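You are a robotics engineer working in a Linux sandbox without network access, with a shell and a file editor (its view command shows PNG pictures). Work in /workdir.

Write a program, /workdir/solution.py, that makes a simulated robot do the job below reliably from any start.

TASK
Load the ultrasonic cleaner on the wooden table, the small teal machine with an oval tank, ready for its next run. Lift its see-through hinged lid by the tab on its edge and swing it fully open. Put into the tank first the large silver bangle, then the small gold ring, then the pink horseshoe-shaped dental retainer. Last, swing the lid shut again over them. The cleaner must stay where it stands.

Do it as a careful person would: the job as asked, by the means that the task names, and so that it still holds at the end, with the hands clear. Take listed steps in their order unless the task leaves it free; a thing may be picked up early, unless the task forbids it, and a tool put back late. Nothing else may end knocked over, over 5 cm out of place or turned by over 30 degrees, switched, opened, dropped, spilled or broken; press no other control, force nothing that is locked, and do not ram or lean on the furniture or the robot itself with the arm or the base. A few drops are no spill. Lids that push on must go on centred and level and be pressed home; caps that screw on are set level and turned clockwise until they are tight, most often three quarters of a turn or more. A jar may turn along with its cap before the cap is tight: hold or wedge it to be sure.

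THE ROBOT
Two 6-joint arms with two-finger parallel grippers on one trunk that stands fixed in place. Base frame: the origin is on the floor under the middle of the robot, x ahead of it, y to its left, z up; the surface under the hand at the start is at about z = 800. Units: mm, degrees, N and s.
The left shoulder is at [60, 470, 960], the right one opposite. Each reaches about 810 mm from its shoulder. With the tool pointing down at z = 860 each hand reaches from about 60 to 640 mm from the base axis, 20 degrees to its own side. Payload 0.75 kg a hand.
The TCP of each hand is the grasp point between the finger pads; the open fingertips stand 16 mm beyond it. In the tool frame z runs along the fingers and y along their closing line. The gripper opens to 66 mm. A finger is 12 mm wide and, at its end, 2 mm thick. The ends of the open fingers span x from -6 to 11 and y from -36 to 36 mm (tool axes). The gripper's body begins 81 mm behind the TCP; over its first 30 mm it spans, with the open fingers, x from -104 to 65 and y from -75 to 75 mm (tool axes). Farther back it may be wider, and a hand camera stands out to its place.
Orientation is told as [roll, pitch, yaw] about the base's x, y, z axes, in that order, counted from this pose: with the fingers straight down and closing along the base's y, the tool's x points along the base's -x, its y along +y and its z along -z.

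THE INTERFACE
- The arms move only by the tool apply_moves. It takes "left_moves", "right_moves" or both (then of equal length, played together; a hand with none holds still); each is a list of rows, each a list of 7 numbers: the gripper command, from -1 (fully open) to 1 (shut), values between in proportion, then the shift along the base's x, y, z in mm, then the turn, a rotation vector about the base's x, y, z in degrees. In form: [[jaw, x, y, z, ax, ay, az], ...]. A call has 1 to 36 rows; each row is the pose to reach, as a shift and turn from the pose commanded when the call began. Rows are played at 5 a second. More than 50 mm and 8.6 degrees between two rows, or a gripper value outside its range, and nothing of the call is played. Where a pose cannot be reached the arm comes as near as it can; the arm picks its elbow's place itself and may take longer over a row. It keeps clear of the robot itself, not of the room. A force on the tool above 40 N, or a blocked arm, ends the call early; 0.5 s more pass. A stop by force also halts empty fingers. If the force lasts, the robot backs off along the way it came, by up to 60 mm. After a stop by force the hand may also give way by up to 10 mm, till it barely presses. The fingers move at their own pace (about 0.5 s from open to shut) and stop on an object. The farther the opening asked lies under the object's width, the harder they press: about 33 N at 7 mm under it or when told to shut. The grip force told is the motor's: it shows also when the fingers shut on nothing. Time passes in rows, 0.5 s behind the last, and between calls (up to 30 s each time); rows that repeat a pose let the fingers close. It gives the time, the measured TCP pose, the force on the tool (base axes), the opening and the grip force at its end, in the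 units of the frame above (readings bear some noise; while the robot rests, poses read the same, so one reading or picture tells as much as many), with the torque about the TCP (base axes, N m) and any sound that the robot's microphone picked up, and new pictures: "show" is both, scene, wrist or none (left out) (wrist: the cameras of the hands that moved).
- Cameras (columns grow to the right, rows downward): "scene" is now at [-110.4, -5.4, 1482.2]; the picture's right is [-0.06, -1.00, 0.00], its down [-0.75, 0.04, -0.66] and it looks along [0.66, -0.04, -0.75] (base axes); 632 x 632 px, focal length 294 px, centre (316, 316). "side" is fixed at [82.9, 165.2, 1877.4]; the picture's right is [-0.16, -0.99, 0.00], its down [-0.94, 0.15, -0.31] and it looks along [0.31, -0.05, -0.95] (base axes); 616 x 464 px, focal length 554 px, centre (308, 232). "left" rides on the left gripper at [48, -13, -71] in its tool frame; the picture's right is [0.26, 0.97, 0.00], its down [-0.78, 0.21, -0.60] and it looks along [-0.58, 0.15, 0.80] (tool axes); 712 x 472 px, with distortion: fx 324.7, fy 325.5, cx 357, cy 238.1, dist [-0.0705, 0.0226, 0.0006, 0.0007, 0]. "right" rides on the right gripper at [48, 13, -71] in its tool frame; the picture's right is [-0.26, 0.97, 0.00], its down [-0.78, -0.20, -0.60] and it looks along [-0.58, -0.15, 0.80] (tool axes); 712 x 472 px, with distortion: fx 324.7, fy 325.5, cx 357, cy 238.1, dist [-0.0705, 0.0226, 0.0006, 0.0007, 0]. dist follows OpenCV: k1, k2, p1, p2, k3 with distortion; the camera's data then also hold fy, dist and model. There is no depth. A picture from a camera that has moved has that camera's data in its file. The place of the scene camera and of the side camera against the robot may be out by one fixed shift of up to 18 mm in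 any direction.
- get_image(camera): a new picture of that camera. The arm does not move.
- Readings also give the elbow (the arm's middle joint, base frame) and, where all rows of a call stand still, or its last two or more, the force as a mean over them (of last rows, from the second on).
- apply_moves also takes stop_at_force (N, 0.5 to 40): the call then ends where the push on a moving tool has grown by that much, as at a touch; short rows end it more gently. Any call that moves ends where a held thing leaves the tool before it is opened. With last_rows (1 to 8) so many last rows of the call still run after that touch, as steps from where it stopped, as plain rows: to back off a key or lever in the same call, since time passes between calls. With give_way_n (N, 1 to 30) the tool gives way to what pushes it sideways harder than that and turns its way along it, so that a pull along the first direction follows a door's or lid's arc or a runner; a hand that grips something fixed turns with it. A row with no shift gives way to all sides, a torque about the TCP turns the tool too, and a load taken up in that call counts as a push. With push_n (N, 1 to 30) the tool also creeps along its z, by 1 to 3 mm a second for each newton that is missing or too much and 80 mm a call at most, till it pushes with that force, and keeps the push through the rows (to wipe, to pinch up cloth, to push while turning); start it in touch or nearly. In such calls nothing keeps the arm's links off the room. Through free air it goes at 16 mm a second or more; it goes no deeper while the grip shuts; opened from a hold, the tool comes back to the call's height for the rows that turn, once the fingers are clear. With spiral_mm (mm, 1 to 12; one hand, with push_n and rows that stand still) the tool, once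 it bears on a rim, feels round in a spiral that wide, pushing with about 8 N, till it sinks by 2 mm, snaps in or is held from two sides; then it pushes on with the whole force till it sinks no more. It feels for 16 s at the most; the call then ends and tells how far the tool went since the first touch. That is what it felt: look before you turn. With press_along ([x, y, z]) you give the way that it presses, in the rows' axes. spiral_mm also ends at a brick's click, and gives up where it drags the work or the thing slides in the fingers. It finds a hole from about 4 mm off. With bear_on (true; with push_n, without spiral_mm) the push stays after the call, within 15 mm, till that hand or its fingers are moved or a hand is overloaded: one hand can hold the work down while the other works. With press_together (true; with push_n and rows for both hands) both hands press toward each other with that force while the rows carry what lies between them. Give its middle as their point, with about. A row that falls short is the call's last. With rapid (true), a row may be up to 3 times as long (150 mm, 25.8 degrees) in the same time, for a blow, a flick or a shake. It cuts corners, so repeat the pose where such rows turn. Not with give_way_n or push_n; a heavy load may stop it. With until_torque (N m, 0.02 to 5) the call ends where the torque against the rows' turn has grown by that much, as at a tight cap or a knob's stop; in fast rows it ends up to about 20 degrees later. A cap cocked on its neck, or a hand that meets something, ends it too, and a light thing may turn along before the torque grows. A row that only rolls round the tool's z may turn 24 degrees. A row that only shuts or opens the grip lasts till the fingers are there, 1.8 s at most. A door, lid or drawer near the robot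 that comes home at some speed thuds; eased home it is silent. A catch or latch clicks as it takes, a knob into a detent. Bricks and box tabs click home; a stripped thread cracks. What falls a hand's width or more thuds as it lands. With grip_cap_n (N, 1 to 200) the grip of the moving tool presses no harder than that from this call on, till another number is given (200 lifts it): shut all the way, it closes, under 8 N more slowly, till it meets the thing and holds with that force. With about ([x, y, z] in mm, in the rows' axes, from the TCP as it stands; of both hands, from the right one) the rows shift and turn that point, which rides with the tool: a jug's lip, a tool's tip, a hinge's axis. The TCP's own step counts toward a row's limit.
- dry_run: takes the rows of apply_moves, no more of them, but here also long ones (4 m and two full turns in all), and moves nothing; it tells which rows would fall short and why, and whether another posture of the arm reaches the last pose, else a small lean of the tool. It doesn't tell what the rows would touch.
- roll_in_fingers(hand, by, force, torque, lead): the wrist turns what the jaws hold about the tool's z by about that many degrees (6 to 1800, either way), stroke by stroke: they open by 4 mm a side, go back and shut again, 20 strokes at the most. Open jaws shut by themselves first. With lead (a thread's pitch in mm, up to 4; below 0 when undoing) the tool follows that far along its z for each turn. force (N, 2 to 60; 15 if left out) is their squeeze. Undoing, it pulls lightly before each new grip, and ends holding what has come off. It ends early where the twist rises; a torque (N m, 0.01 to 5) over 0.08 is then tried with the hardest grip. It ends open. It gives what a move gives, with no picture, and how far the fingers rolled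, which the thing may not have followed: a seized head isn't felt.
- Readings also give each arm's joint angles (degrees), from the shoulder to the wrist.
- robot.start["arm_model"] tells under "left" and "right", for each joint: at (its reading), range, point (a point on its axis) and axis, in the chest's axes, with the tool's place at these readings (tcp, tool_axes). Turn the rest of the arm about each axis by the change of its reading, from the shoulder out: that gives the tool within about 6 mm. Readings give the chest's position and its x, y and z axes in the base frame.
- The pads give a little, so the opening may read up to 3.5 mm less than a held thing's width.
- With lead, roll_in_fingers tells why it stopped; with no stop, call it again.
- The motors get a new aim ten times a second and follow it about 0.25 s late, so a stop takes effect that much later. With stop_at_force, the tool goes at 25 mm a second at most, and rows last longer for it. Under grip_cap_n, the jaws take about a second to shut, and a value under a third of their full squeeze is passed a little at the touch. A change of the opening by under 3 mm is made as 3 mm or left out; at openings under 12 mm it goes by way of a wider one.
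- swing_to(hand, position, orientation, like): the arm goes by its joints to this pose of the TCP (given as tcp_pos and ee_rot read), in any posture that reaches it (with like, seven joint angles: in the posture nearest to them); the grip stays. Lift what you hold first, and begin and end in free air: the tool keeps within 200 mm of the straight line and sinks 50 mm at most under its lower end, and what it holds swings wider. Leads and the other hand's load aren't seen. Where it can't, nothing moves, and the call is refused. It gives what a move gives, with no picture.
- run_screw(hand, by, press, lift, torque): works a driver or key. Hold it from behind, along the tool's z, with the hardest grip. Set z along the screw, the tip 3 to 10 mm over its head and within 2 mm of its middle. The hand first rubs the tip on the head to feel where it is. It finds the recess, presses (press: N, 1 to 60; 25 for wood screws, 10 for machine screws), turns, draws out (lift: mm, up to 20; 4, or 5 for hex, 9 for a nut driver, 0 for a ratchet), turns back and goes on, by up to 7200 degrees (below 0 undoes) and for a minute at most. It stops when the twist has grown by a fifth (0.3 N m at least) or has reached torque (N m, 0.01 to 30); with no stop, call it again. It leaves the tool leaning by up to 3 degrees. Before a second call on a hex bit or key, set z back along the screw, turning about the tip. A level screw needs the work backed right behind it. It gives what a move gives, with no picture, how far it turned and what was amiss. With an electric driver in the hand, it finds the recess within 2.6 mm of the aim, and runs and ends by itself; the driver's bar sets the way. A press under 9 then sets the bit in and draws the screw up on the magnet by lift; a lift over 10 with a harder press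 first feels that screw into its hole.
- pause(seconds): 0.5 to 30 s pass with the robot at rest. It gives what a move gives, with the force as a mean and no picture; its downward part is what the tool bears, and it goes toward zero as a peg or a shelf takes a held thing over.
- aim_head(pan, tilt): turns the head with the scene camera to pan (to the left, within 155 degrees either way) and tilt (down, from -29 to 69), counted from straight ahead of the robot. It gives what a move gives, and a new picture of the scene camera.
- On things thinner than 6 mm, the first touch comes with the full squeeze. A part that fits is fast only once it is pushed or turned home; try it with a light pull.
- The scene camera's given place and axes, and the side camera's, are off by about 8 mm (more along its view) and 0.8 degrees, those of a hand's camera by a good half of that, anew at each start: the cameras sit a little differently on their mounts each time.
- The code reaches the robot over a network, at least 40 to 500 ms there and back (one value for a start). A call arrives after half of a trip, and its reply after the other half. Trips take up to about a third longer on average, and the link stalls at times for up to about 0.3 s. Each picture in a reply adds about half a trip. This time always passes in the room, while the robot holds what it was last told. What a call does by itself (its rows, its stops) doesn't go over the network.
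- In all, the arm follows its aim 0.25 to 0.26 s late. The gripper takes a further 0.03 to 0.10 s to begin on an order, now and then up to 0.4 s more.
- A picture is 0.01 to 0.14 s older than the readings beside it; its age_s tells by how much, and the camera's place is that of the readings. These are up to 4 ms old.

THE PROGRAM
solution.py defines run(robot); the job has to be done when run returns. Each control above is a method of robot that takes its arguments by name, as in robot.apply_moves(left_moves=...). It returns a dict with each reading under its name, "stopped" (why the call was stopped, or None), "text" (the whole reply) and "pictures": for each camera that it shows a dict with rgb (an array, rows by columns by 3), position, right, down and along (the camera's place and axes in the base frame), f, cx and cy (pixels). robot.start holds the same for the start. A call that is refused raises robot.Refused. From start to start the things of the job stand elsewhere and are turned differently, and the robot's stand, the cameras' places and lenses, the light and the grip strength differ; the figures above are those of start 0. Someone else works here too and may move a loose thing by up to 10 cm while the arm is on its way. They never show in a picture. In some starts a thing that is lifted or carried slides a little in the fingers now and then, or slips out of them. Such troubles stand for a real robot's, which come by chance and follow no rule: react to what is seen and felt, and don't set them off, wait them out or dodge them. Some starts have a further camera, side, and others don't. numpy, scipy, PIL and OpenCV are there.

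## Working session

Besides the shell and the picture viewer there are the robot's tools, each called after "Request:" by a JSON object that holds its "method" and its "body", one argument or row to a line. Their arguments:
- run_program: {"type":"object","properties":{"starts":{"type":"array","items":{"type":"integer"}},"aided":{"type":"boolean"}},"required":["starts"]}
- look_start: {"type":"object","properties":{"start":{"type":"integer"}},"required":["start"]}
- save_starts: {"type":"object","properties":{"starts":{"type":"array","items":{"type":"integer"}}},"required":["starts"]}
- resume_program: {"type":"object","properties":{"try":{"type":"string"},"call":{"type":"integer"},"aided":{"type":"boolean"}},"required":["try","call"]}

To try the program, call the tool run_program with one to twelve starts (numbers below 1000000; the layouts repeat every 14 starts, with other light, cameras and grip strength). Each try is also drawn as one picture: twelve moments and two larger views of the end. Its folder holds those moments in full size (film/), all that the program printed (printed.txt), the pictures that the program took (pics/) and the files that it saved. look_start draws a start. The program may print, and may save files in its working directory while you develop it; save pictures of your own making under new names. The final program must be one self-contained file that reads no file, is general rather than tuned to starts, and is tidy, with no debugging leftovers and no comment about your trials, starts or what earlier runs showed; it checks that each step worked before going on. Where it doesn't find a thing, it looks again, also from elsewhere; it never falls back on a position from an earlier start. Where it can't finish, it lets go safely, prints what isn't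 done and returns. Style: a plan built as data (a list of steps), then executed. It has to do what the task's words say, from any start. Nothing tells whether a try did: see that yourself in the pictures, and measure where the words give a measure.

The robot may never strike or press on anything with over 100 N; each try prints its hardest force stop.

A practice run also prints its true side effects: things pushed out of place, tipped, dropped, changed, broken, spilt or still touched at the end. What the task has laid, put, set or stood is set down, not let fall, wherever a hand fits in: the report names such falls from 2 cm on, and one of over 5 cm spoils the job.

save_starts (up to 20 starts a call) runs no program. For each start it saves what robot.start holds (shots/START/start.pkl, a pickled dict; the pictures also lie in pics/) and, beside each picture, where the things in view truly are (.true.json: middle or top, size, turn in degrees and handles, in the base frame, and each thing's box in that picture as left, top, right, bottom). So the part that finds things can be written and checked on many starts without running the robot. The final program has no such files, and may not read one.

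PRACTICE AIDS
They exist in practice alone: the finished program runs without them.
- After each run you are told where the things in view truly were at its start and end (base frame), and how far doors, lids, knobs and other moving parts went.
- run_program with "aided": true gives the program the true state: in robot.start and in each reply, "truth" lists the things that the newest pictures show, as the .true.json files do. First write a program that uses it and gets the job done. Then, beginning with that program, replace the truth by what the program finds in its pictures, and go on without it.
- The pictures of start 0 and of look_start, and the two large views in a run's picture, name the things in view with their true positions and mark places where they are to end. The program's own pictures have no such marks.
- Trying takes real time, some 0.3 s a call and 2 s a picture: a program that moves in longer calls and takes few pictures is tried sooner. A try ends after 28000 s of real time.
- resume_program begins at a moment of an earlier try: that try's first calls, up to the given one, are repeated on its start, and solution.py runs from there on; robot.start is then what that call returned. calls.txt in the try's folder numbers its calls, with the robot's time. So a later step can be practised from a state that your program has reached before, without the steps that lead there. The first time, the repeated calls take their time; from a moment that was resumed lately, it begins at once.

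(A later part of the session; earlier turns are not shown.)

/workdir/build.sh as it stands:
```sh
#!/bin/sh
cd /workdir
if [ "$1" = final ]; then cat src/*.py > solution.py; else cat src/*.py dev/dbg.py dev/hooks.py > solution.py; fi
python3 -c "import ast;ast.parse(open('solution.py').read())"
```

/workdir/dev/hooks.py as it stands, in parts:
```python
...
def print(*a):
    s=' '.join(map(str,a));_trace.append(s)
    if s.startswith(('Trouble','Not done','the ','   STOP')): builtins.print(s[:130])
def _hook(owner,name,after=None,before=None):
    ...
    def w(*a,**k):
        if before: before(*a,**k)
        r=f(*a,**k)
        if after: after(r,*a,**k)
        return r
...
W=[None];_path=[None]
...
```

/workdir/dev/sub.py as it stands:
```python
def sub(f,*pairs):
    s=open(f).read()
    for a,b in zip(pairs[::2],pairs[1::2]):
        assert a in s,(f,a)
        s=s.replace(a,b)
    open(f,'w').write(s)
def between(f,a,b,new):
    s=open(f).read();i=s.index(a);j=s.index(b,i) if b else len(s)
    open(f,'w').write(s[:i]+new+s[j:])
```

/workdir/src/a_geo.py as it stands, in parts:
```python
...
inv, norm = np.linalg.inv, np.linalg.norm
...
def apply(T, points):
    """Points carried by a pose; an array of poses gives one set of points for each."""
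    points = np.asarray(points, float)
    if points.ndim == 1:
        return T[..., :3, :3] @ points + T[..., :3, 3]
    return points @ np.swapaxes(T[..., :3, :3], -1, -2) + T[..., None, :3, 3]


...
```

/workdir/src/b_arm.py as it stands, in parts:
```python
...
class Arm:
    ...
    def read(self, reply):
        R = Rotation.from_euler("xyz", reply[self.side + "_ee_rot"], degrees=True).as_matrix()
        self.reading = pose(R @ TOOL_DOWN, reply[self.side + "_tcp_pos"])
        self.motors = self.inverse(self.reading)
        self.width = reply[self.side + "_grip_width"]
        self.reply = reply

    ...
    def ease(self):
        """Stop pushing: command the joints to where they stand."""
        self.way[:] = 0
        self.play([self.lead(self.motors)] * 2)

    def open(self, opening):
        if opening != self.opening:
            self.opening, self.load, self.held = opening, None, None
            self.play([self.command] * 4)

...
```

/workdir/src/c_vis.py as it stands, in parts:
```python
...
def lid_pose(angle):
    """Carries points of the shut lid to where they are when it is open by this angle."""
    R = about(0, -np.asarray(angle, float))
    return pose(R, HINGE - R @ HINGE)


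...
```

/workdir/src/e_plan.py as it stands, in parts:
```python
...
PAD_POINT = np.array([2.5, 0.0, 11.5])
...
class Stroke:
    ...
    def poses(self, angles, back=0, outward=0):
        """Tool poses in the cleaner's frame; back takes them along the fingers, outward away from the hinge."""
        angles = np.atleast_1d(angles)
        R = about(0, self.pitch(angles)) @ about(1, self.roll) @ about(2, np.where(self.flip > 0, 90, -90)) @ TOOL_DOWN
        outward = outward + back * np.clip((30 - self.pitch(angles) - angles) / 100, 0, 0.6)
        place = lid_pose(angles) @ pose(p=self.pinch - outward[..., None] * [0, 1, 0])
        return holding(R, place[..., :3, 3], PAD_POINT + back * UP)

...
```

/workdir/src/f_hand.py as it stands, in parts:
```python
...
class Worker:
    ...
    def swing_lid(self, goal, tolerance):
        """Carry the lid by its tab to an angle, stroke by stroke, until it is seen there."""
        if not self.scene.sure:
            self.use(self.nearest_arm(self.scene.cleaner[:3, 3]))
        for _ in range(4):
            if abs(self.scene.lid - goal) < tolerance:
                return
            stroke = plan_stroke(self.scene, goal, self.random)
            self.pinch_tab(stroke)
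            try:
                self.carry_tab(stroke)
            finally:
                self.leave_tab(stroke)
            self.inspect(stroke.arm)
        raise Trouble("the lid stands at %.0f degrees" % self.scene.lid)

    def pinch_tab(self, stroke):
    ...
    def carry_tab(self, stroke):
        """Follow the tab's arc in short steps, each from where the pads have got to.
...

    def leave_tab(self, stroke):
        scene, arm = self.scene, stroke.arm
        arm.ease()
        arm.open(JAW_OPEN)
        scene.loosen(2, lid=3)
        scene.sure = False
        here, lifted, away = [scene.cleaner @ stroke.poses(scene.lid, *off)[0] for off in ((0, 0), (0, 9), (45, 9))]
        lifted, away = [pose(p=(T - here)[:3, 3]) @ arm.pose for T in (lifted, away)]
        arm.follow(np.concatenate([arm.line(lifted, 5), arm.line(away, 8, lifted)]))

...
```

```bash
cd /workdir && grep -A32 "t=286 stroke" runs/052_start102/trace.txt | cut -c1-170; grep -A24 "t=49 stroke" runs/052_start129/trace.txt | cut -c1-170
```

```text
t=286 stroke left 100->0 [-56.7  -4.3   0.9  -0.2] cost 12
  #31 near left share 0.65 n 232 clear 110 lid 97.9 [-0.4  1.5  1.2] [-1.3 -0.6 -0.5] (100.0, [368.0, 80.0, 855.0], 63.0, 0)
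  #32 near left share 0.62 n 228 clear 110 lid 97.8 [-0.2  1.4  1.2] [-1.1 -0.2 -0.2] (100.0, [368.0, 80.0, 855.0], 63.0, 0)
  grip 31.6 [-2.5, 7.1, 0.4] 19.2
  pinched [-1.4  0.4 -0.2]
    step el 89.1 (goal 89.5) radial 4.4 x 0.6 f [ 7.  10.6  0.3] (89.5, [368.0, 80.0, 855.0], 63.0, 0)
    step el 79.8 (goal 79.5) radial 3.4 x 0.9 f [ 8.7  9.9 -1.6] (80.2, [368.0, 80.0, 855.0], 63.0, 0)
    step el 70.1 (goal 69.6) radial 2.2 x 1.1 f [ 7.7 11.4 -2.9] (70.5, [368.0, 80.0, 855.0], 63.0, 0)
    step el 60.3 (goal 59.7) radial 1.0 x 1.4 f [ 7.7 13.6 -4.3] (60.6, [368.0, 80.0, 855.0], 63.0, 0)
    step el 49.9 (goal 49.7) radial 1.3 x 1.9 f [ 8.4 13.2 -2.9] (50.2, [368.0, 80.0, 855.0], 63.0, 0)
    step el 39.7 (goal 39.8) radial 1.5 x 1.9 f [ 9.7 15.7 -4.4] (39.9, [368.0, 80.0, 855.0], 63.0, 0)
    step el 30.0 (goal 29.8) radial 1.6 x 1.7 f [10.1 15.7 -2.4] (30.1, [368.0, 80.0, 855.0], 63.0, 0)
    step el 20.0 (goal 19.9) radial 1.9 x 1.7 f [10.1 16.3 -2.6] (19.9, [368.0, 80.0, 855.0], 63.0, 0)
    step el 9.6 (goal 10.0) radial 1.5 x 1.7 f [11.7 16.4 -3.1] (9.4, [368.0, 80.0, 855.0], 63.0, 0)
    step el 0.2 (goal 0.0) radial 1.5 x 1.5 f [11.6 18.5 -2.8] (-0.0, [368.0, 80.0, 855.0], 63.0, 0)
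    step el 0.2 (goal -1.5) radial 1.5 x 1.5 f [11.  14.8 -0.1] (-0.0, [368.0, 80.0, 855.0], 63.0, 0)
  carried to 0.2 width 31.6 pinch [  0.3 -53.9 113. ] miss [-2.1 -0.6 -0. ]
  #33 near left share 0.88 n 307 clear 111 lid 9.7 [ 0.5 -3.9  2.1] [ 0.   0.6 -1.1] (10.8, [370.0, 80.0, 855.0], 61.0, 0)
  inspected: lid 9.7 +- 0.7 [373.7  76.4 800.3] 60.4
t=338 stroke left 10->0 [-14.8  -5.8  -0.    0.1] cost 1
  #34 near left share 0.71 n 194 clear 111 lid 9.7 [1.2 0.3 1.1] [ 0.5  0.1 -0. ] (10.8, [370.0, 80.0, 855.0], 61.0, 0)
  #35 near left share 0.71 n 202 clear 111 lid 12.7 [-0.5  1.3 -2.1] [-1.   0.4  0.1] (10.8, [370.0, 80.0, 855.0], 61.0, 0)
  grip 31.6 [2.0, -0.4, -1.8] 19.7
  pinched [ 0.  -0.2 -0.3]
    step el 7.9 (goal 6.1) radial 0.0 x -0.3 f [ 7.8 20.3 -3.7] (7.5, [370.0, 80.0, 855.0], 61.0, 0)
    step el 1.5 (goal 0.8) radial 0.2 x -0.2 f [ 7.8 22.5 -1.8] (1.2, [370.0, 80.0, 855.0], 61.0, 0)
    step el 0.3 (goal -0.7) radial 0.3 x -0.1 f [ 7.8 21.7 -1.1] (-0.0, [370.0, 80.0, 855.0], 61.0, 0)
  carried to 0.0 width 31.6 pinch [  0.2 -54.  114.8] miss [-0.1  0.2  1. ]
  #36 near left share 0.87 n 316 clear 111 lid -0.3 [-0.3 -0.8 -0.6] [ 0.6  0.2 -0.1] (-0.0, [370.0, 80.0, 855.0], 61.0, 0)
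  inspected: lid 0.0 +- 0.5 [373.6  75.8 800.3] 60.4
Done: swing the lid shut
Done: take the hands clear
t=375
t=49 stroke left 0->100 [40.6 63.2 -0.3 -0.3] cost 41
  #3 near left share 0.58 n 292 clear 110 lid -0.0 [-2.5 -1.2  2.5] [-0.6 -0.1  0.7] (-0.0, [501.0, 12.0, 855.0], -147.0, 0)
  #4 near left share 0.71 n 399 clear 110 lid 0.5 [-0.2  0.4 -0.3] [-0.   0.   0.2] (-0.0, [501.0, 12.0, 855.0], -147.0, 0)
  grip 31.7 [-11.1, 9.9, 1.2] 20.2
  pinched [-0.7  0.7 -0. ]
    step el 7.3 (goal 9.8) radial -0.0 x 0.5 f [  1.4   3.4 -11. ] (6.5, [501.0, 12.0, 855.0], -147.0, 0)
    step el 16.2 (goal 18.8) radial -0.4 x 0.3 f [ -0.4  -0.4 -10.5] (15.5, [501.0, 12.0, 855.0], -147.0, 0)
    step el 27.1 (goal 27.9) radial -0.3 x 0.9 f [  0.8   1.5 -12.7] (26.3, [501.0, 12.0, 855.0], -147.0, 0)
    step el 36.9 (goal 37.0) radial 0.6 x 1.1 f [  5.  -16.3  -4. ] (36.4, [500.0, 12.0, 855.0], -147.0, 0)
    step el 45.3 (goal 46.1) radial 0.5 x 1.4 f [  6.2 -18.1  -6.5] (44.8, [500.0, 12.0, 855.0], -147.0, 0)
    step el 55.3 (goal 55.2) radial -0.9 x 1.7 f [  8.2 -19.8  -5.7] (54.2, [501.0, 12.0, 855.0], -147.0, 0)
    step el 64.0 (goal 64.3) radial -0.1 x 1.7 f [  7.1 -21.2  -5.9] (62.5, [501.0, 12.0, 855.0], -147.0, 0)
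    step el 73.6 (goal 73.4) radial 1.9 x 1.1 f [  7.7 -22.   -5.1] (71.7, [501.0, 12.0, 855.0], -147.0, 0)
    step el 82.6 (goal 82.5) radial 3.2 x 1.3 f [  7.3 -23.   -3.3] (80.5, [501.0, 11.0, 855.0], -147.0, 0)
    step el 91.6 (goal 91.6) radial 4.5 x 1.0 f [  7.7 -27.3  -5.8] (89.4, [502.0, 11.0, 855.0], -147.0, 0)
    step el 100.2 (goal 100.7) radial 4.4 x 0.2 f [  9.4 -29.2  -5.5] (97.7, [502.0, 11.0, 855.0], -146.0, 0)
    step el 100.7 (goal 101.7) radial 4.2 x 0.1 f [  6.2 -17.6  -1.7] (98.0, [502.0, 11.0, 855.0], -146.0, 0)
  carried to 100.0 width 31.7 pinch [ -0.2 -52.5 114.5] miss [ 0.1  0.2 -0.4]
  #5 near left share 0.83 n 276 clear 111 lid 99.7 [-0.9  1.2  0. ] [-0.8 -0.   0.7] (97.7, [502.0, 11.0, 855.0], -146.0, 0)
  inspected: lid 100.0 +- 0.8 [501.7  18.3 799.6] -145.6
Done: swing the lid fully open
  mount 0.93 [-1.5  0.9  8.4]
  #6 near right share 0.80 n 277 clear 111 lid 98.8 [ 2.4  8.9 -2.7] [-0.7  0.5 -2.8] (97.7, [502.0, 11.0, 855.0], -146.0, 0)
  #7 near right share 0.83 n 369 clear 111 lid 98.8 [ 1.6 -0.   0.9] [-0.7  0.3  0. ] (97.7, [502.0, 11.0, 855.0], -146.0, 0)
  inspected: lid 99.1 +- 0.4 [498.6  13.1 798.5] -146.2
```

```bash
cd /workdir && ls runs/052_start102; sed -n 140,172p runs/052_start102/calls.txt | cut -c1-260
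```

```text
calls.txt
film
film.png
log.pkl
pics
printed.txt
solution.py
trace.txt
140 298.8 s apply_moves
141 299.5 s apply_moves
142 301.0 s apply_moves
143 301.8 s apply_moves
144 303.3 s apply_moves
145 306.5 s apply_moves
146 307.8 s apply_moves
147 309.2 s apply_moves
148 310.6 s apply_moves
149 311.9 s apply_moves
150 313.3 s apply_moves
151 314.7 s apply_moves
152 316.0 s apply_moves
153 317.4 s apply_moves
154 318.8 s apply_moves
155 320.1 s apply_moves
156 321.5 s apply_moves
157 322.5 s apply_moves
158 324.0 s apply_moves
159 326.6 s apply_moves
160 331.8 s apply_moves
161 335.6 s apply_moves
162 336.8 s apply_moves
163 337.5 s apply_moves
164 341.3 s apply_moves
165 342.1 s apply_moves
166 343.7 s apply_moves
167 344.5 s apply_moves
168 345.9 s apply_moves
169 346.7 s apply_moves
170 349.9 s apply_moves
171 351.2 s apply_moves
172 352.6 s apply_moves
```

```bash
cd /workdir && cat > solution.py <<'EOF'
def run(robot):
    s=robot.start
    print({k:s[k] for k in s if k.startswith('left_')})
    r=robot.get_image(camera='left')
    print([(t['name'],t.get('now'),t.get('centre'),t.get('yaw')) for t in r['truth'] if 'cleaner' in t['name']])
    robot.get_image(camera='scene')
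EOF
```

```text
(no output)
```

Request:
{"method": "resume_program", "body": {
  "try": "runs/052_start102",
  "call": 158,
  "aided": true
}}

```text
start 102: the program ran to its end; ended at 324 s after 2 calls; force stops 0; side effects: ultrasonic lid is still touched; picture: runs/053_start102/film.png
truly, at the start (base frame, mm): ultrasonic cleaner lid middle [358.0, 85.0, 914.0], turned to -0.0 degrees (shut 0.0, open 100.0); silver bangle middle [333.0, -158.0, 803.0], turned -134.0 degrees; ultrasonic cleaner middle [369.0, 79.0, 855.0], turned 63.0 degrees; gold ring middle [548.0, -36.0, 802.0], turned -82.0 degrees; dental retainer middle [405.0, 299.0, 805.0], turned -29.0 degrees; ultrasonic cleaner plug middle [298.0, 222.0, 821.0], turned 0.0 degrees; ultrasonic cleaner cord middle [275.0, 145.0, 822.0]; ultrasonic start button middle [448.0, 90.0, 859.0], slid to -0.0 (shut 0.0, open 4.0)
truly, at the end (base frame, mm): ultrasonic cleaner lid middle [357.0, 86.0, 914.0], turned to -0.0 degrees (shut 0.0, open 100.0); silver bangle middle [338.0, 64.0, 863.0], turned -143.0 degrees; ultrasonic cleaner middle [368.0, 80.0, 855.0], turned 63.0 degrees; gold ring middle [345.0, 63.0, 862.0], turned -24.0 degrees; dental retainer middle [365.0, 113.0, 865.0], turned -32.0 degrees; ultrasonic start button middle [446.0, 90.0, 859.0], slid to -0.0 (shut 0.0, open 4.0); ultrasonic cleaner cord middle [274.0, 145.0, 822.0]; ultrasonic cleaner plug middle [298.0, 222.0, 821.0], turned 0.0 degrees
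truly, parts that move: ultrasonic cleaner lid turns from 0 (shut) to 100 (open) degrees: -0 at the start, -0 to 100 on the way, -0 at the end; ultrasonic start button slides from 0 (shut) to 4 (open) mm: -0 at the start, -0 to -0 on the way, -0 at the end
{'left_tcp_pos': [408.2, 54.4, 922.6], 'left_ee_rot': [-1.4, 1.8, 145.3], 'left_wrist_force': [6.5, -6.8, 3.0], 'left_mean force': [7.56, -7.52, 3.91], 'left_ft_torque': [0.2, 0.03, 0.0], 'left_grip_width': 65.6, 'left_gripper_force': 0.0, 'left_joint angles': [50.7, 40.1, 0.0, 55.4, -1.9, 83.1, -163.7], 'left_elbow': [211.0, 284.9, 1151.0]}
[('ultrasonic cleaner lid', -0.0, [357.0, 86.0, 914.0], None), ('ultrasonic cleaner', None, [368.0, 80.0, 855.0], 63.0), ('ultrasonic cleaner cord', None, [274.0, 145.0, 822.0], None), ('ultrasonic cleaner plug', None, [298.0, 222.0, 821.0], 0.0)]
```

Request:
{"method": "resume_program", "body": {
  "try": "runs/052_start102",
  "call": 159,
  "aided": true
}}

```text
start 102: the program ran to its end; ended at 327 s after 2 calls; force stops 0; side effects: none; picture: runs/054_start102/film.png
truly, at the start (base frame, mm): ultrasonic cleaner lid middle [358.0, 85.0, 914.0], turned to -0.0 degrees (shut 0.0, open 100.0); silver bangle middle [333.0, -158.0, 803.0], turned -134.0 degrees; ultrasonic cleaner middle [369.0, 79.0, 855.0], turned 63.0 degrees; gold ring middle [548.0, -36.0, 802.0], turned -82.0 degrees; dental retainer middle [405.0, 299.0, 805.0], turned -29.0 degrees; ultrasonic cleaner plug middle [298.0, 222.0, 821.0], turned 0.0 degrees; ultrasonic cleaner cord middle [275.0, 145.0, 822.0]; ultrasonic start button middle [448.0, 90.0, 859.0], slid to -0.0 (shut 0.0, open 4.0)
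truly, at the end (base frame, mm): ultrasonic cleaner lid middle [357.0, 87.0, 927.0], turned to 11.5 degrees (shut 0.0, open 100.0); silver bangle middle [340.0, 65.0, 863.0], turned -144.0 degrees; ultrasonic cleaner middle [370.0, 80.0, 855.0], turned 61.0 degrees; gold ring middle [347.0, 64.0, 862.0], turned -26.0 degrees; dental retainer middle [368.0, 113.0, 865.0], turned -33.0 degrees; ultrasonic start button middle [448.0, 88.0, 859.0], slid to -0.0 (shut 0.0, open 4.0); ultrasonic cleaner cord middle [277.0, 147.0, 822.0]; ultrasonic cleaner plug middle [298.0, 223.0, 821.0], turned 1.0 degrees
truly, parts that move: ultrasonic cleaner lid turns from 0 (shut) to 100 (open) degrees: -0 at the start, -0 to 11.5 on the way, 11.5 at the end; ultrasonic start button slides from 0 (shut) to 4 (open) mm: -0 at the start, -0 to -0 on the way, -0 at the end
{'left_tcp_pos': [419.0, 38.1, 963.7], 'left_ee_rot': [-0.7, 0.7, 144.7], 'left_wrist_force': [-18.2, 23.4, -7.5], 'left_ft_torque': [-0.2, -0.27, 0.02], 'left_grip_width': 65.6, 'left_gripper_force': 0.0, 'left_joint angles': [50.6, 48.3, 0.0, 32.4, -0.9, 98.8, -164.9], 'left_elbow': [226.9, 265.9, 1114.9]}
[('ultrasonic cleaner lid', 11.5, [357.0, 87.0, 927.0], None), ('ultrasonic cleaner', None, [370.0, 80.0, 855.0], 61.0), ('ultrasonic cleaner cord', None, [277.0, 147.0, 822.0], None), ('ultrasonic cleaner plug', None, [298.0, 223.0, 821.0], 1.0)]
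```

```bash
cd /workdir && ls runs/053_start102 runs/053_start102/pics runs/054_start102/pics; ./build.sh final; python3 - <<'EOF'
import cv2,glob,numpy as np
a=[cv2.imread(f) for r in ('053','054') for f in sorted(glob.glob(f'runs/{r}_start102/pics/*left*.png'))[-1:]]
a=[(255*(x/255.)**.6).astype('uint8') for x in a]
cv2.imwrite('v/a.png',np.hstack(a))
EOF
```

```text
runs/053_start102:
calls.txt
film
film.png
pics
printed.txt
solution.py

runs/053_start102/pics:
192_left.json
192_left.png
193_scene.json
193_scene.png

runs/054_start102/pics:
194_left.json
194_left.png
195_scene.json
195_scene.png
```

View /workdir/v/a.png

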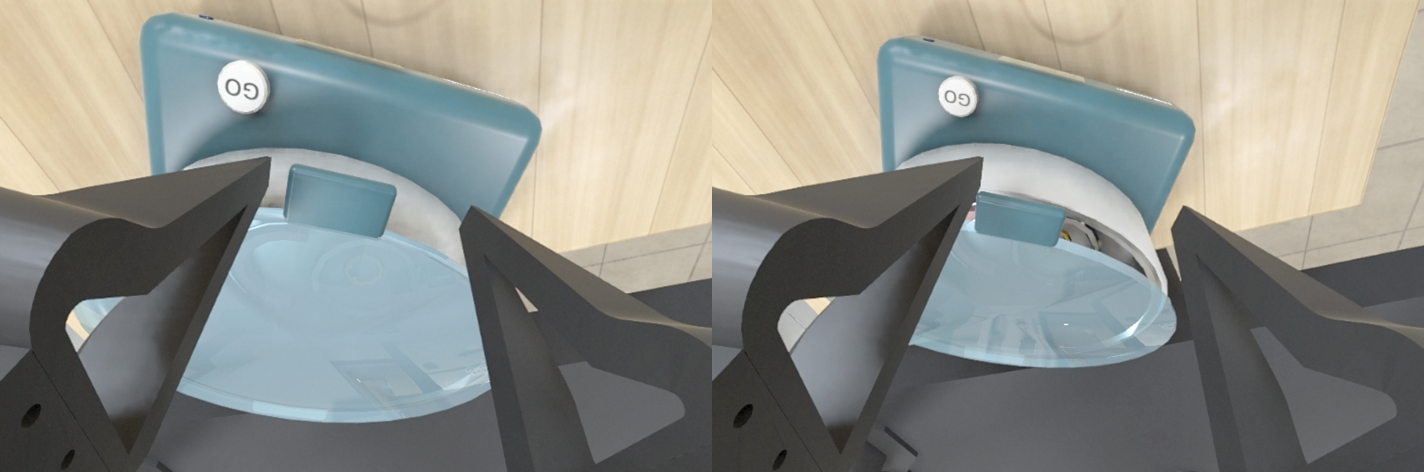

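```bash
cd /workdir && cat > /tmp/ed.py <<'EOF'
exec(open('dev/sub.py').read())
sub('src/f_hand.py',
'''            self.pinch_tab(stroke)
            try:
                self.carry_tab(stroke)
            finally:
                self.leave_tab(stroke)
''','''            self.pinch_tab(stroke)
            free_lag = stroke.arm.lag.copy()
            try:
                self.carry_tab(stroke)
            finally:
                self.leave_tab(stroke, free_lag)
''',
'''    def leave_tab(self, stroke):
        scene, arm = self.scene, stroke.arm
        arm.ease()
''','''    def leave_tab(self, stroke, free_lag):
        """Let go and back off. The lag learned against the lid is dropped, so that the hand does not spring."""
        scene, arm = self.scene, stroke.arm
        arm.lag = free_lag
        arm.ease()
''')
open('dev/hooks.py','a').write('''
_lv=[None]
def _pads(a): return apply(inv(W[0].scene.cleaner@lid_pose(W[0].scene.lid))@a.pose,PAD_POINT)
def _lv0(w,s,free): _lv[0]=(s.arm,_pads(s.arm));print('  windup',np.round(s.arm.lag[:,0]-free[:,0],2).tolist())
def _lv1(r,w,s,free): print('  left tab',_pads(s.arm)-_lv[0][1],'wanted',apply(inv(lid_pose(w.scene.lid))@s.poses(w.scene.lid,45,9)[0],PAD_POINT)-s.pinch);_lv[0]=None
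_hook(Worker,'leave_tab',_lv1,_lv0)
_hook(Arm,'open',lambda r,a,o:print('  sprang',_pads(a)-_lv[0][1]) if _lv[0] else None)
''')
EOF
python3 /tmp/ed.py; ./build.sh; cat >> solution.py <<'EOF'
PLAN=[PLAN[0],PLAN[1],PLAN[5],PLAN[6]]
EOF
```

```text
(no output)
```

Request:
{"method": "run_program", "body": {
  "starts": [102,116,44,47,50,53],
  "aided": true
}}

```text
start 102: the program ran to its end; ended at 131 s after 63 calls; force stops 0; side effects: none; picture: runs/055_start102/film.png
truly, at the start (base frame, mm): ultrasonic cleaner lid middle [358.0, 85.0, 914.0], turned to -0.0 degrees (shut 0.0, open 100.0); silver bangle middle [333.0, -158.0, 803.0], turned -134.0 degrees; ultrasonic cleaner middle [369.0, 79.0, 855.0], turned 63.0 degrees; gold ring middle [548.0, -36.0, 802.0], turned -82.0 degrees; dental retainer middle [405.0, 299.0, 805.0], turned -29.0 degrees; ultrasonic cleaner plug middle [298.0, 222.0, 821.0], turned 0.0 degrees; ultrasonic cleaner cord middle [275.0, 145.0, 822.0]; ultrasonic start button middle [448.0, 90.0, 859.0], slid to -0.0 (shut 0.0, open 4.0)
truly, at the end (base frame, mm): ultrasonic cleaner lid middle [356.0, 86.0, 914.0], turned to -0.0 degrees (shut 0.0, open 100.0); silver bangle middle [333.0, -158.0, 803.0], turned -134.0 degrees; ultrasonic cleaner middle [368.0, 80.0, 855.0], turned 63.0 degrees; gold ring middle [548.0, -36.0, 802.0], turned -82.0 degrees; dental retainer middle [405.0, 299.0, 805.0], turned -29.0 degrees; ultrasonic cleaner plug middle [298.0, 222.0, 821.0], turned 0.0 degrees
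truly, parts that move: ultrasonic cleaner lid turns from 0 (shut) to 100 (open) degrees: -0 at the start, -0 to 100 on the way, -0 at the end; ultrasonic start button slides from 0 (shut) to 4 (open) mm: -0 at the start, -0 to -0 on the way, -0 at the end

start 116: the program ran to its end; ended at 159 s after 71 calls; force stops 0; side effects: none; picture: runs/055_start116/film.png
truly, at the start (base frame, mm): ultrasonic cleaner lid middle [358.0, 85.0, 914.0], turned to -0.0 degrees (shut 0.0, open 100.0); silver bangle middle [333.0, -158.0, 803.0], turned -134.0 degrees; ultrasonic cleaner middle [369.0, 79.0, 855.0], turned 63.0 degrees; gold ring middle [548.0, -36.0, 802.0], turned -82.0 degrees; dental retainer middle [405.0, 299.0, 805.0], turned -29.0 degrees; ultrasonic cleaner plug middle [298.0, 222.0, 821.0], turned 0.0 degrees; ultrasonic cleaner cord middle [275.0, 145.0, 822.0]; ultrasonic start button middle [448.0, 90.0, 859.0], slid to -0.0 (shut 0.0, open 4.0)
truly, at the end (base frame, mm): ultrasonic cleaner lid middle [354.0, 84.0, 914.0], turned to 0.1 degrees (shut 0.0, open 100.0); silver bangle middle [333.0, -158.0, 803.0], turned -134.0 degrees; ultrasonic cleaner middle [366.0, 77.0, 855.0], turned 62.0 degrees; gold ring middle [548.0, -36.0, 802.0], turned -82.0 degrees; dental retainer middle [405.0, 299.0, 805.0], turned -29.0 degrees; ultrasonic cleaner plug middle [298.0, 222.0, 821.0], turned -1.0 degrees
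truly, parts that move: ultrasonic cleaner lid turns from 0 (shut) to 100 (open) degrees: -0 at the start, -0 to 100 on the way, 0.1 at the end; ultrasonic start button slides from 0 (shut) to 4 (open) mm: -0 at the start, -0 to -0 on the way, -0 at the end

start 44: the program ran to its end; ended at 166 s after 69 calls; force stops 0; side effects: none; picture: runs/055_start44/film.png
truly, at the start (base frame, mm): ultrasonic cleaner lid middle [467.0, 48.0, 914.0], turned to -0.0 degrees (shut 0.0, open 100.0); silver bangle middle [328.0, -210.0, 803.0], turned -174.0 degrees; ultrasonic cleaner middle [454.0, 47.0, 855.0], turned -85.0 degrees; gold ring middle [492.0, -87.0, 802.0], turned -147.0 degrees; dental retainer middle [487.0, 220.0, 805.0], turned -54.0 degrees; ultrasonic start button middle [394.0, -4.0, 859.0], slid to -0.0 (shut 0.0, open 4.0)
truly, at the end (base frame, mm): ultrasonic cleaner lid middle [466.0, 47.0, 914.0], turned to -0.0 degrees (shut 0.0, open 100.0); silver bangle middle [328.0, -210.0, 803.0], turned -174.0 degrees; ultrasonic cleaner middle [453.0, 46.0, 855.0], turned -85.0 degrees; gold ring middle [492.0, -87.0, 802.0], turned -147.0 degrees; dental retainer middle [487.0, 220.0, 805.0], turned -54.0 degrees
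truly, parts that move: ultrasonic cleaner lid turns from 0 (shut) to 100 (open) degrees: -0 at the start, -0 to 100 on the way, -0 at the end; ultrasonic start button slides from 0 (shut) to 4 (open) mm: -0 at the start, -0 to -0 on the way, -0 at the end

start 47: the program ran to its end; ended at 165 s after 72 calls; force stops 0; side effects: none; picture: runs/055_start47/film.png
truly, at the start (base frame, mm): ultrasonic cleaner lid middle [430.0, -8.0, 915.0], turned to -0.0 degrees (shut 0.0, open 100.0); silver bangle middle [426.0, -211.0, 803.0], turned -58.0 degrees; ultrasonic cleaner middle [431.0, -21.0, 856.0], turned 4.0 degrees; gold ring middle [509.0, -165.0, 802.0], turned -107.0 degrees; dental retainer middle [524.0, 224.0, 805.0], turned -74.0 degrees; ultrasonic start button middle [480.0, -83.0, 860.0], slid to -0.0 (shut 0.0, open 4.0)
truly, at the end (base frame, mm): ultrasonic cleaner lid middle [433.0, -7.0, 915.0], turned to -0.0 degrees (shut 0.0, open 100.0); silver bangle middle [426.0, -211.0, 803.0], turned -58.0 degrees; ultrasonic cleaner middle [434.0, -20.0, 856.0], turned 3.0 degrees; gold ring middle [509.0, -165.0, 802.0], turned -107.0 degrees; dental retainer middle [524.0, 224.0, 805.0], turned -74.0 degrees
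truly, parts that move: ultrasonic cleaner lid turns from 0 (shut) to 100 (open) degrees: -0 at the start, -0 to 100 on the way, -0 at the end; ultrasonic start button slides from 0 (shut) to 4 (open) mm: -0 at the start, -0 to -0 on the way, -0 at the end

start 50: the program ran to its end; ended at 183 s after 70 calls; force stops 0; side effects: none; picture: runs/055_start50/film.png
truly, at the start (base frame, mm): ultrasonic cleaner lid middle [473.0, 20.0, 914.0], turned to -0.0 degrees (shut 0.0, open 100.0); silver bangle middle [493.0, -149.0, 803.0], turned -139.0 degrees; ultrasonic cleaner middle [486.0, 19.0, 855.0], turned 88.0 degrees; gold ring middle [584.0, -231.0, 802.0], turned 45.0 degrees; dental retainer middle [367.0, 203.0, 805.0], turned -9.0 degrees; ultrasonic cleaner plug middle [389.0, 132.0, 821.0], turned 0.0 degrees; ultrasonic cleaner cord middle [367.0, 50.0, 824.0]; ultrasonic start button middle [553.0, 62.0, 859.0], slid to -0.0 (shut 0.0, open 4.0)
truly, at the end (base frame, mm): ultrasonic cleaner lid middle [471.0, 17.0, 914.0], turned to -0.0 degrees (shut 0.0, open 100.0); silver bangle middle [493.0, -149.0, 803.0], turned -139.0 degrees; ultrasonic cleaner middle [484.0, 17.0, 855.0], turned 91.0 degrees; gold ring middle [584.0, -231.0, 802.0], turned 45.0 degrees; dental retainer middle [367.0, 203.0, 805.0], turned -9.0 degrees
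truly, parts that move: ultrasonic cleaner lid turns from 0 (shut) to 100 (open) degrees: -0 at the start, -0 to 100 on the way, -0 at the end; ultrasonic start button slides from 0 (shut) to 4 (open) mm: -0 at the start, -0 to -0 on the way, -0 at the end

start 53: the program ran to its end; ended at 178 s after 77 calls; force stops 0; side effects: none; picture: runs/055_start53/film.png
truly, at the start (base frame, mm): ultrasonic cleaner lid middle [456.0, 55.0, 914.0], turned to -0.0 degrees (shut 0.0, open 100.0); silver bangle middle [381.0, -204.0, 803.0], turned -177.0 degrees; ultrasonic cleaner middle [468.0, 50.0, 855.0], turned 67.0 degrees; gold ring middle [456.0, -184.0, 802.0], turned 84.0 degrees; dental retainer middle [500.0, 223.0, 805.0], turned 72.0 degrees; ultrasonic cleaner cord middle [368.0, 111.0, 822.0]; ultrasonic cleaner plug middle [392.0, 189.0, 821.0], turned 0.0 degrees; ultrasonic start button middle [545.0, 66.0, 859.0], slid to -0.0 (shut 0.0, open 4.0)
truly, at the end (base frame, mm): ultrasonic cleaner lid middle [454.0, 55.0, 915.0], turned to 0.9 degrees (shut 0.0, open 100.0); silver bangle middle [381.0, -204.0, 803.0], turned -177.0 degrees; ultrasonic cleaner middle [466.0, 51.0, 855.0], turned 68.0 degrees; gold ring middle [456.0, -184.0, 802.0], turned 84.0 degrees; dental retainer middle [500.0, 223.0, 805.0], turned 72.0 degrees; ultrasonic cleaner plug middle [391.0, 188.0, 821.0], turned -1.0 degrees
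truly, parts that move: ultrasonic cleaner lid turns from 0 (shut) to 100 (open) degrees: -0 at the start, -0 to 99.3 on the way, 0.9 at the end; ultrasonic start button slides from 0 (shut) to 4 (open) mm: -0 at the start, -0 to -0 on the way, -0 at the end
```

```bash
cd /workdir; for s in 102 116 44 47 50 53; do echo "== $s"; grep -E "stroke|carried|windup|sprang|left tab|Trouble|inspected" runs/055_start$s/trace.txt | cut -c1-150; done; tail -32 runs/055_start53/trace.txt | cut -c1-170
```

```text
== 102
  inspected: lid 0.0 +- 0.0 [373.5  81.8 800.1] 61.5
t=23 stroke left 0->100 [ -6.1 -54.1  -0.9   0. ] cost 11
  carried to 100.0 width 31.6 pinch [ -0.3 -54.1 113.3] miss [ 0.7 -1.   1.6]
  windup [0.06, 0.4, 0.0, 0.12, 0.15, -0.1]
  sprang [-0.4  0.1 -0.2]
  left tab [  0.7 -44.5  31.3] wanted [  0.  -41.3  31.3]
  inspected: lid 100.0 +- 0.5 [375.2  77.7 800.1] 62.4
t=80 stroke left 100->0 [-55.2  -5.4  -1.    0.1] cost 11
  carried to 0.0 width 31.3 pinch [ -0.5 -52.  114.1] miss [0.4 0.8 1.6]
  windup [0.62, -0.38, 0.07, 0.08, 0.24, 0.04]
  sprang [ 0.2  0.5 -0.2]
  left tab [  1.  -19.   45.2] wanted [  0.1 -20.7  44.8]
  inspected: lid 0.0 +- 0.5 [375.8  78.4 800.1] 62.6
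== 116
  inspected: lid 0.0 +- 0.0 [375.7  83.1 800.2] 61.3
t=38 stroke left 0->100 [ -5.1 -55.4  -0.7   0.7] cost 12
  carried to 100.0 width 31.5 pinch [ -0.2 -53.  114.1] miss [ 1.1 -1.7 -1.7]
  windup [0.2, 0.48, -0.25, -0.03, 0.34, -0.45]
  sprang [-0.6 -0.1  0.7]
  left tab [  0.8 -45.5  33.1] wanted [  0.5 -40.6  32. ]
  inspected: lid 100.0 +- 0.5 [378.1  78.3 800.5] 61.6
t=98 stroke left 100->0 [-55.  -5.   1.   0.] cost 12
  carried to 0.0 width 31.3 pinch [ -0.5 -52.2 113.5] miss [-2.2  0.   1.8]
  windup [-1.01, -0.34, 0.01, -0.92, -0.31, 0.23]
  sprang [ 0.2  0.1 -0. ]
  left tab [  1.7 -20.4  45. ] wanted [  0.  -20.8  44.8]
  inspected: lid 0.0 +- 0.5 [375.8  76.3 801.8] 61.7
== 44
  inspected: lid 0.0 +- 0.0 [453.2  47.8 800. ] -85.0
t=49 stroke left 0->100 [58.2 58.3 -0.2  0. ] cost 29
  carried to 100.0 width 31.3 pinch [  0.1 -53.5 113.8] miss [-1.4  0.8  0.3]
  windup [-0.02, 0.18, 0.17, 0.36, -0.12, -0.47]
  sprang [-0.  -2.1 -0.7]
  left tab [  0.  -25.9 -42.4] wanted [  0.  -25.6 -41.8]
  inspected: lid 100.0 +- 0.6 [454.9  48.9 800.7] -84.3
t=104 stroke left 100->0 [58.8 58.2 -0.6  0. ] cost 30
  carried to 0.5 width 31.6 pinch [ -0.1 -55.3 114.8] miss [-0.1  0.4 -0. ]
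  windup [0.18, -0.38, 0.1, 0.2, 0.18, -0.54]
  sprang [-0.2 -0.5 -0.2]
  left tab [ -0.2 -49.4  18.4] wanted [  0.  -47.4  23.4]
  inspected: lid 0.1 +- 0.6 [454.9  49.3 800.8] -84.2
== 47
  inspected: lid 0.0 +- 0.0 [428.8 -18.9 799.8] 5.4
t=45 stroke right 0->100 [54.3 56.2 -0.1 -0. ] cost 29
  carried to 100.0 width 31.6 pinch [  0.9 -51.2 116.5] miss [ 1.2 -3.3 -3.1]
  windup [-0.46, -0.05, 0.21, 0.03, 0.06, 0.22]
  sprang [0.3 0.1 0.2]
  left tab [ -0.3 -26.6 -40.8] wanted [ -0.  -27.1 -41.2]
  inspected: lid 100.0 +- 0.6 [429.2 -10.3 800.9] 3.8
t=93 stroke right 100->0 [58.9 57.6  0.5 -0. ] cost 30
  carried to 0.1 width 31.3 pinch [  0.6 -53.8 114.3] miss [-1.   0.9 -0. ]
  windup [-0.06, -0.3, 0.24, 0.24, -0.11, 0.54]
  sprang [-0.  -0.5 -0.1]
  left tab [ -0.9 -48.4  20.5] wanted [ -0.  -47.   24.1]
  inspected: lid 0.6 +- 0.6 [430.2  -9.4 801. ] 3.2
== 50
  inspected: lid 0.0 +- 0.0 [477.4  12.4 799.9] 86.7
t=52 stroke left 0->100 [-29.2 -52.    0.5   7.8] cost 90
  carried to 98.8 width 31.7 pinch [  0.3 -56.7 112.6] miss [-0.5 -2.2  2. ]
  windup [0.26, 0.58, 0.44, 0.3, 0.02, -0.44]
  sprang [-0.2  0.3  0.5]
  left tab [  6.6 -40.4  33.1] wanted [  6.1 -41.7  30.4]
  inspected: lid 100.0 +- 0.4 [472.6  11.7 799.6] 91.2
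t=114 stroke left 100->0 [-50.8 -28.6   0.7   8. ] cost 89
  carried to 2.0 width 31.9 pinch [  0.2 -56.6 111.6] miss [-1.1  1.7 -0. ]
  windup [0.26, -0.9, -0.34, -0.09, -0.34, 1.3]
  sprang [0.2 0.4 0.4]
  left tab [  7.2 -14.5  43.8] wanted [  6.3 -14.4  39.7]
  inspected: lid 0.0 +- 0.5 [473.1  10.3 800.3] 90.5
== 53
  inspected: lid 0.0 +- 0.0 [477.8  62.5 800.3] 68.1
t=43 stroke left 0->100 [-24.9 -60.9   0.7  -0. ] cost 38
  carried to 100.0 width 31.4 pinch [  0.6 -55.4 115.5] miss [-0.8 -1.2  3.3]
  windup [-0.08, 0.38, 0.07, 0.41, 0.24, -0.25]
  sprang [ 0.8 -0.1 -0.8]
  left tab [  1.7 -42.5  34.1] wanted [ -0.  -37.4  34.9]
  inspected: lid 100.0 +- 0.4 [485.1  64.3 800.2] 70.3
t=109 stroke left 100->0 [-52.2 -24.9   0.8  -0. ] cost 38
  carried to 0.9 width 31.4 pinch [ -0.1 -55.6 112.5] miss [-0.1  1.6 -0. ]
  windup [0.79, -0.38, -0.36, 0.48, 0.29, -0.27]
  sprang [0.2 0.8 2.7]
  left tab [  0.7 -15.6  51. ] wanted [ -0.  -14.9  41. ]
  inspected: lid 0.7 +- 0.5 [488.1  64.1 800. ] 69.5
  #5 near left share 0.66 n 274 clear 110 lid 100.3 [-5.8  3.7 -2.2] [-0.2  0.2  0.3] (99.3, [466.0, 51.0, 855.0], 67.0, 0)
  #5 ANYHOW left share 0.66 n 274 clear 110 lid 100.3 [-5.8  3.7 -2.2] [-0.2  0.2  0.3] (99.3, [466.0, 51.0, 855.0], 67.0, 0)
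  #6 near left share 0.71 n 263 clear 110 lid 99.6 [ 0.4 -0.7  1.4] [-0.8 -0.   0.8] (99.3, [466.0, 51.0, 855.0], 67.0, 0)
  #6 ANYHOW left share 0.71 n 263 clear 110 lid 99.6 [ 0.4 -0.7  1.4] [-0.8 -0.   0.8] (99.3, [466.0, 51.0, 855.0], 67.0, 0)
  inspected: lid 100.0 +- 0.4 [485.1  64.3 800.2] 70.3
Done: swing the lid fully open
t=109 stroke left 100->0 [-52.2 -24.9   0.8  -0. ] cost 38
  #7 near left share 0.55 n 209 clear 110 lid 100.1 [ 4.2 -1.1 -3.8] [ 0.2  0.  -0.5] (99.3, [466.0, 51.0, 855.0], 67.0, 0)
  #8 near left share 0.58 n 224 clear 110 lid 100.6 [-0.1 -0.9  0.4] [ 0.3  0.1 -0.2] (99.3, [466.0, 51.0, 855.0], 67.0, 0)
  grip 31.8 [-6.1, 11.0, -0.2] 20.0
  pinched [-1.9  0.8  0.1]
    step el 91.1 (goal 90.7) radial 4.0 x -0.2 f [ 7.8 14.3 -1.3] (90.3, [466.0, 51.0, 855.0], 67.0, 0)
    step el 82.3 (goal 81.6) radial 3.5 x -0.4 f [ 8.9 15.5 -3.1] (81.4, [466.0, 51.0, 855.0], 67.0, 0)
    step el 73.5 (goal 72.5) radial 1.7 x -0.7 f [ 8.7 14.5 -4.9] (72.5, [466.0, 51.0, 855.0], 67.0, 0)
    step el 64.4 (goal 63.4) radial 0.4 x -1.0 f [ 8.4 16.9 -4.9] (63.5, [466.0, 51.0, 855.0], 67.0, 0)
    step el 54.5 (goal 54.3) radial -0.3 x -1.0 f [ 8.1 20.4 -5.9] (53.6, [466.0, 51.0, 855.0], 67.0, 0)
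    step el 45.5 (goal 45.3) radial -0.5 x -1.3 f [ 8.7 21.  -7.5] (44.6, [466.0, 51.0, 855.0], 67.0, 0)
    step el 36.3 (goal 36.2) radial -0.2 x -1.3 f [ 8.  22.7 -4.6] (35.5, [466.0, 51.0, 855.0], 67.0, 0)
    step el 26.9 (goal 27.1) radial -0.5 x -1.5 f [ 9.7 26.9 -6.4] (26.2, [466.0, 51.0, 855.0], 67.0, 0)
    step el 18.7 (goal 18.0) radial -0.2 x -1.5 f [ 8.8 26.  -4.7] (17.9, [466.0, 51.0, 855.0], 67.0, 0)
    step el 9.2 (goal 8.9) radial -0.1 x -1.4 f [ 9.5 29.2 -5.4] (8.5, [466.0, 51.0, 855.0], 67.0, 0)
    step el 0.8 (goal -0.2) radial 0.2 x -1.5 f [ 8.4 30.7 -3. ] (-0.0, [466.0, 51.0, 855.0], 67.0, 0)
    step el 0.7 (goal -1.7) radial 0.6 x -1.5 f [-4.8  0.   8.6] (-0.0, [466.0, 50.0, 855.0], 67.0, 0)
  carried to 0.9 width 31.4 pinch [ -0.1 -55.6 112.5] miss [-0.1  1.6 -0. ]
  windup [0.79, -0.38, -0.36, 0.48, 0.29, -0.27]
  sprang [0.2 0.8 2.7]
  left tab [  0.7 -15.6  51. ] wanted [ -0.  -14.9  41. ]
  #9 near left share 0.80 n 293 clear 111 lid 0.6 [-1.2  1.6  0.8] [ 0.  -0.4 -0.2] (0.9, [466.0, 51.0, 855.0], 68.0, 0)
  inspected: lid 0.7 +- 0.5 [488.1  64.1 800. ] 69.5
Done: swing the lid shut
Done: take the hands clear
t=178
```

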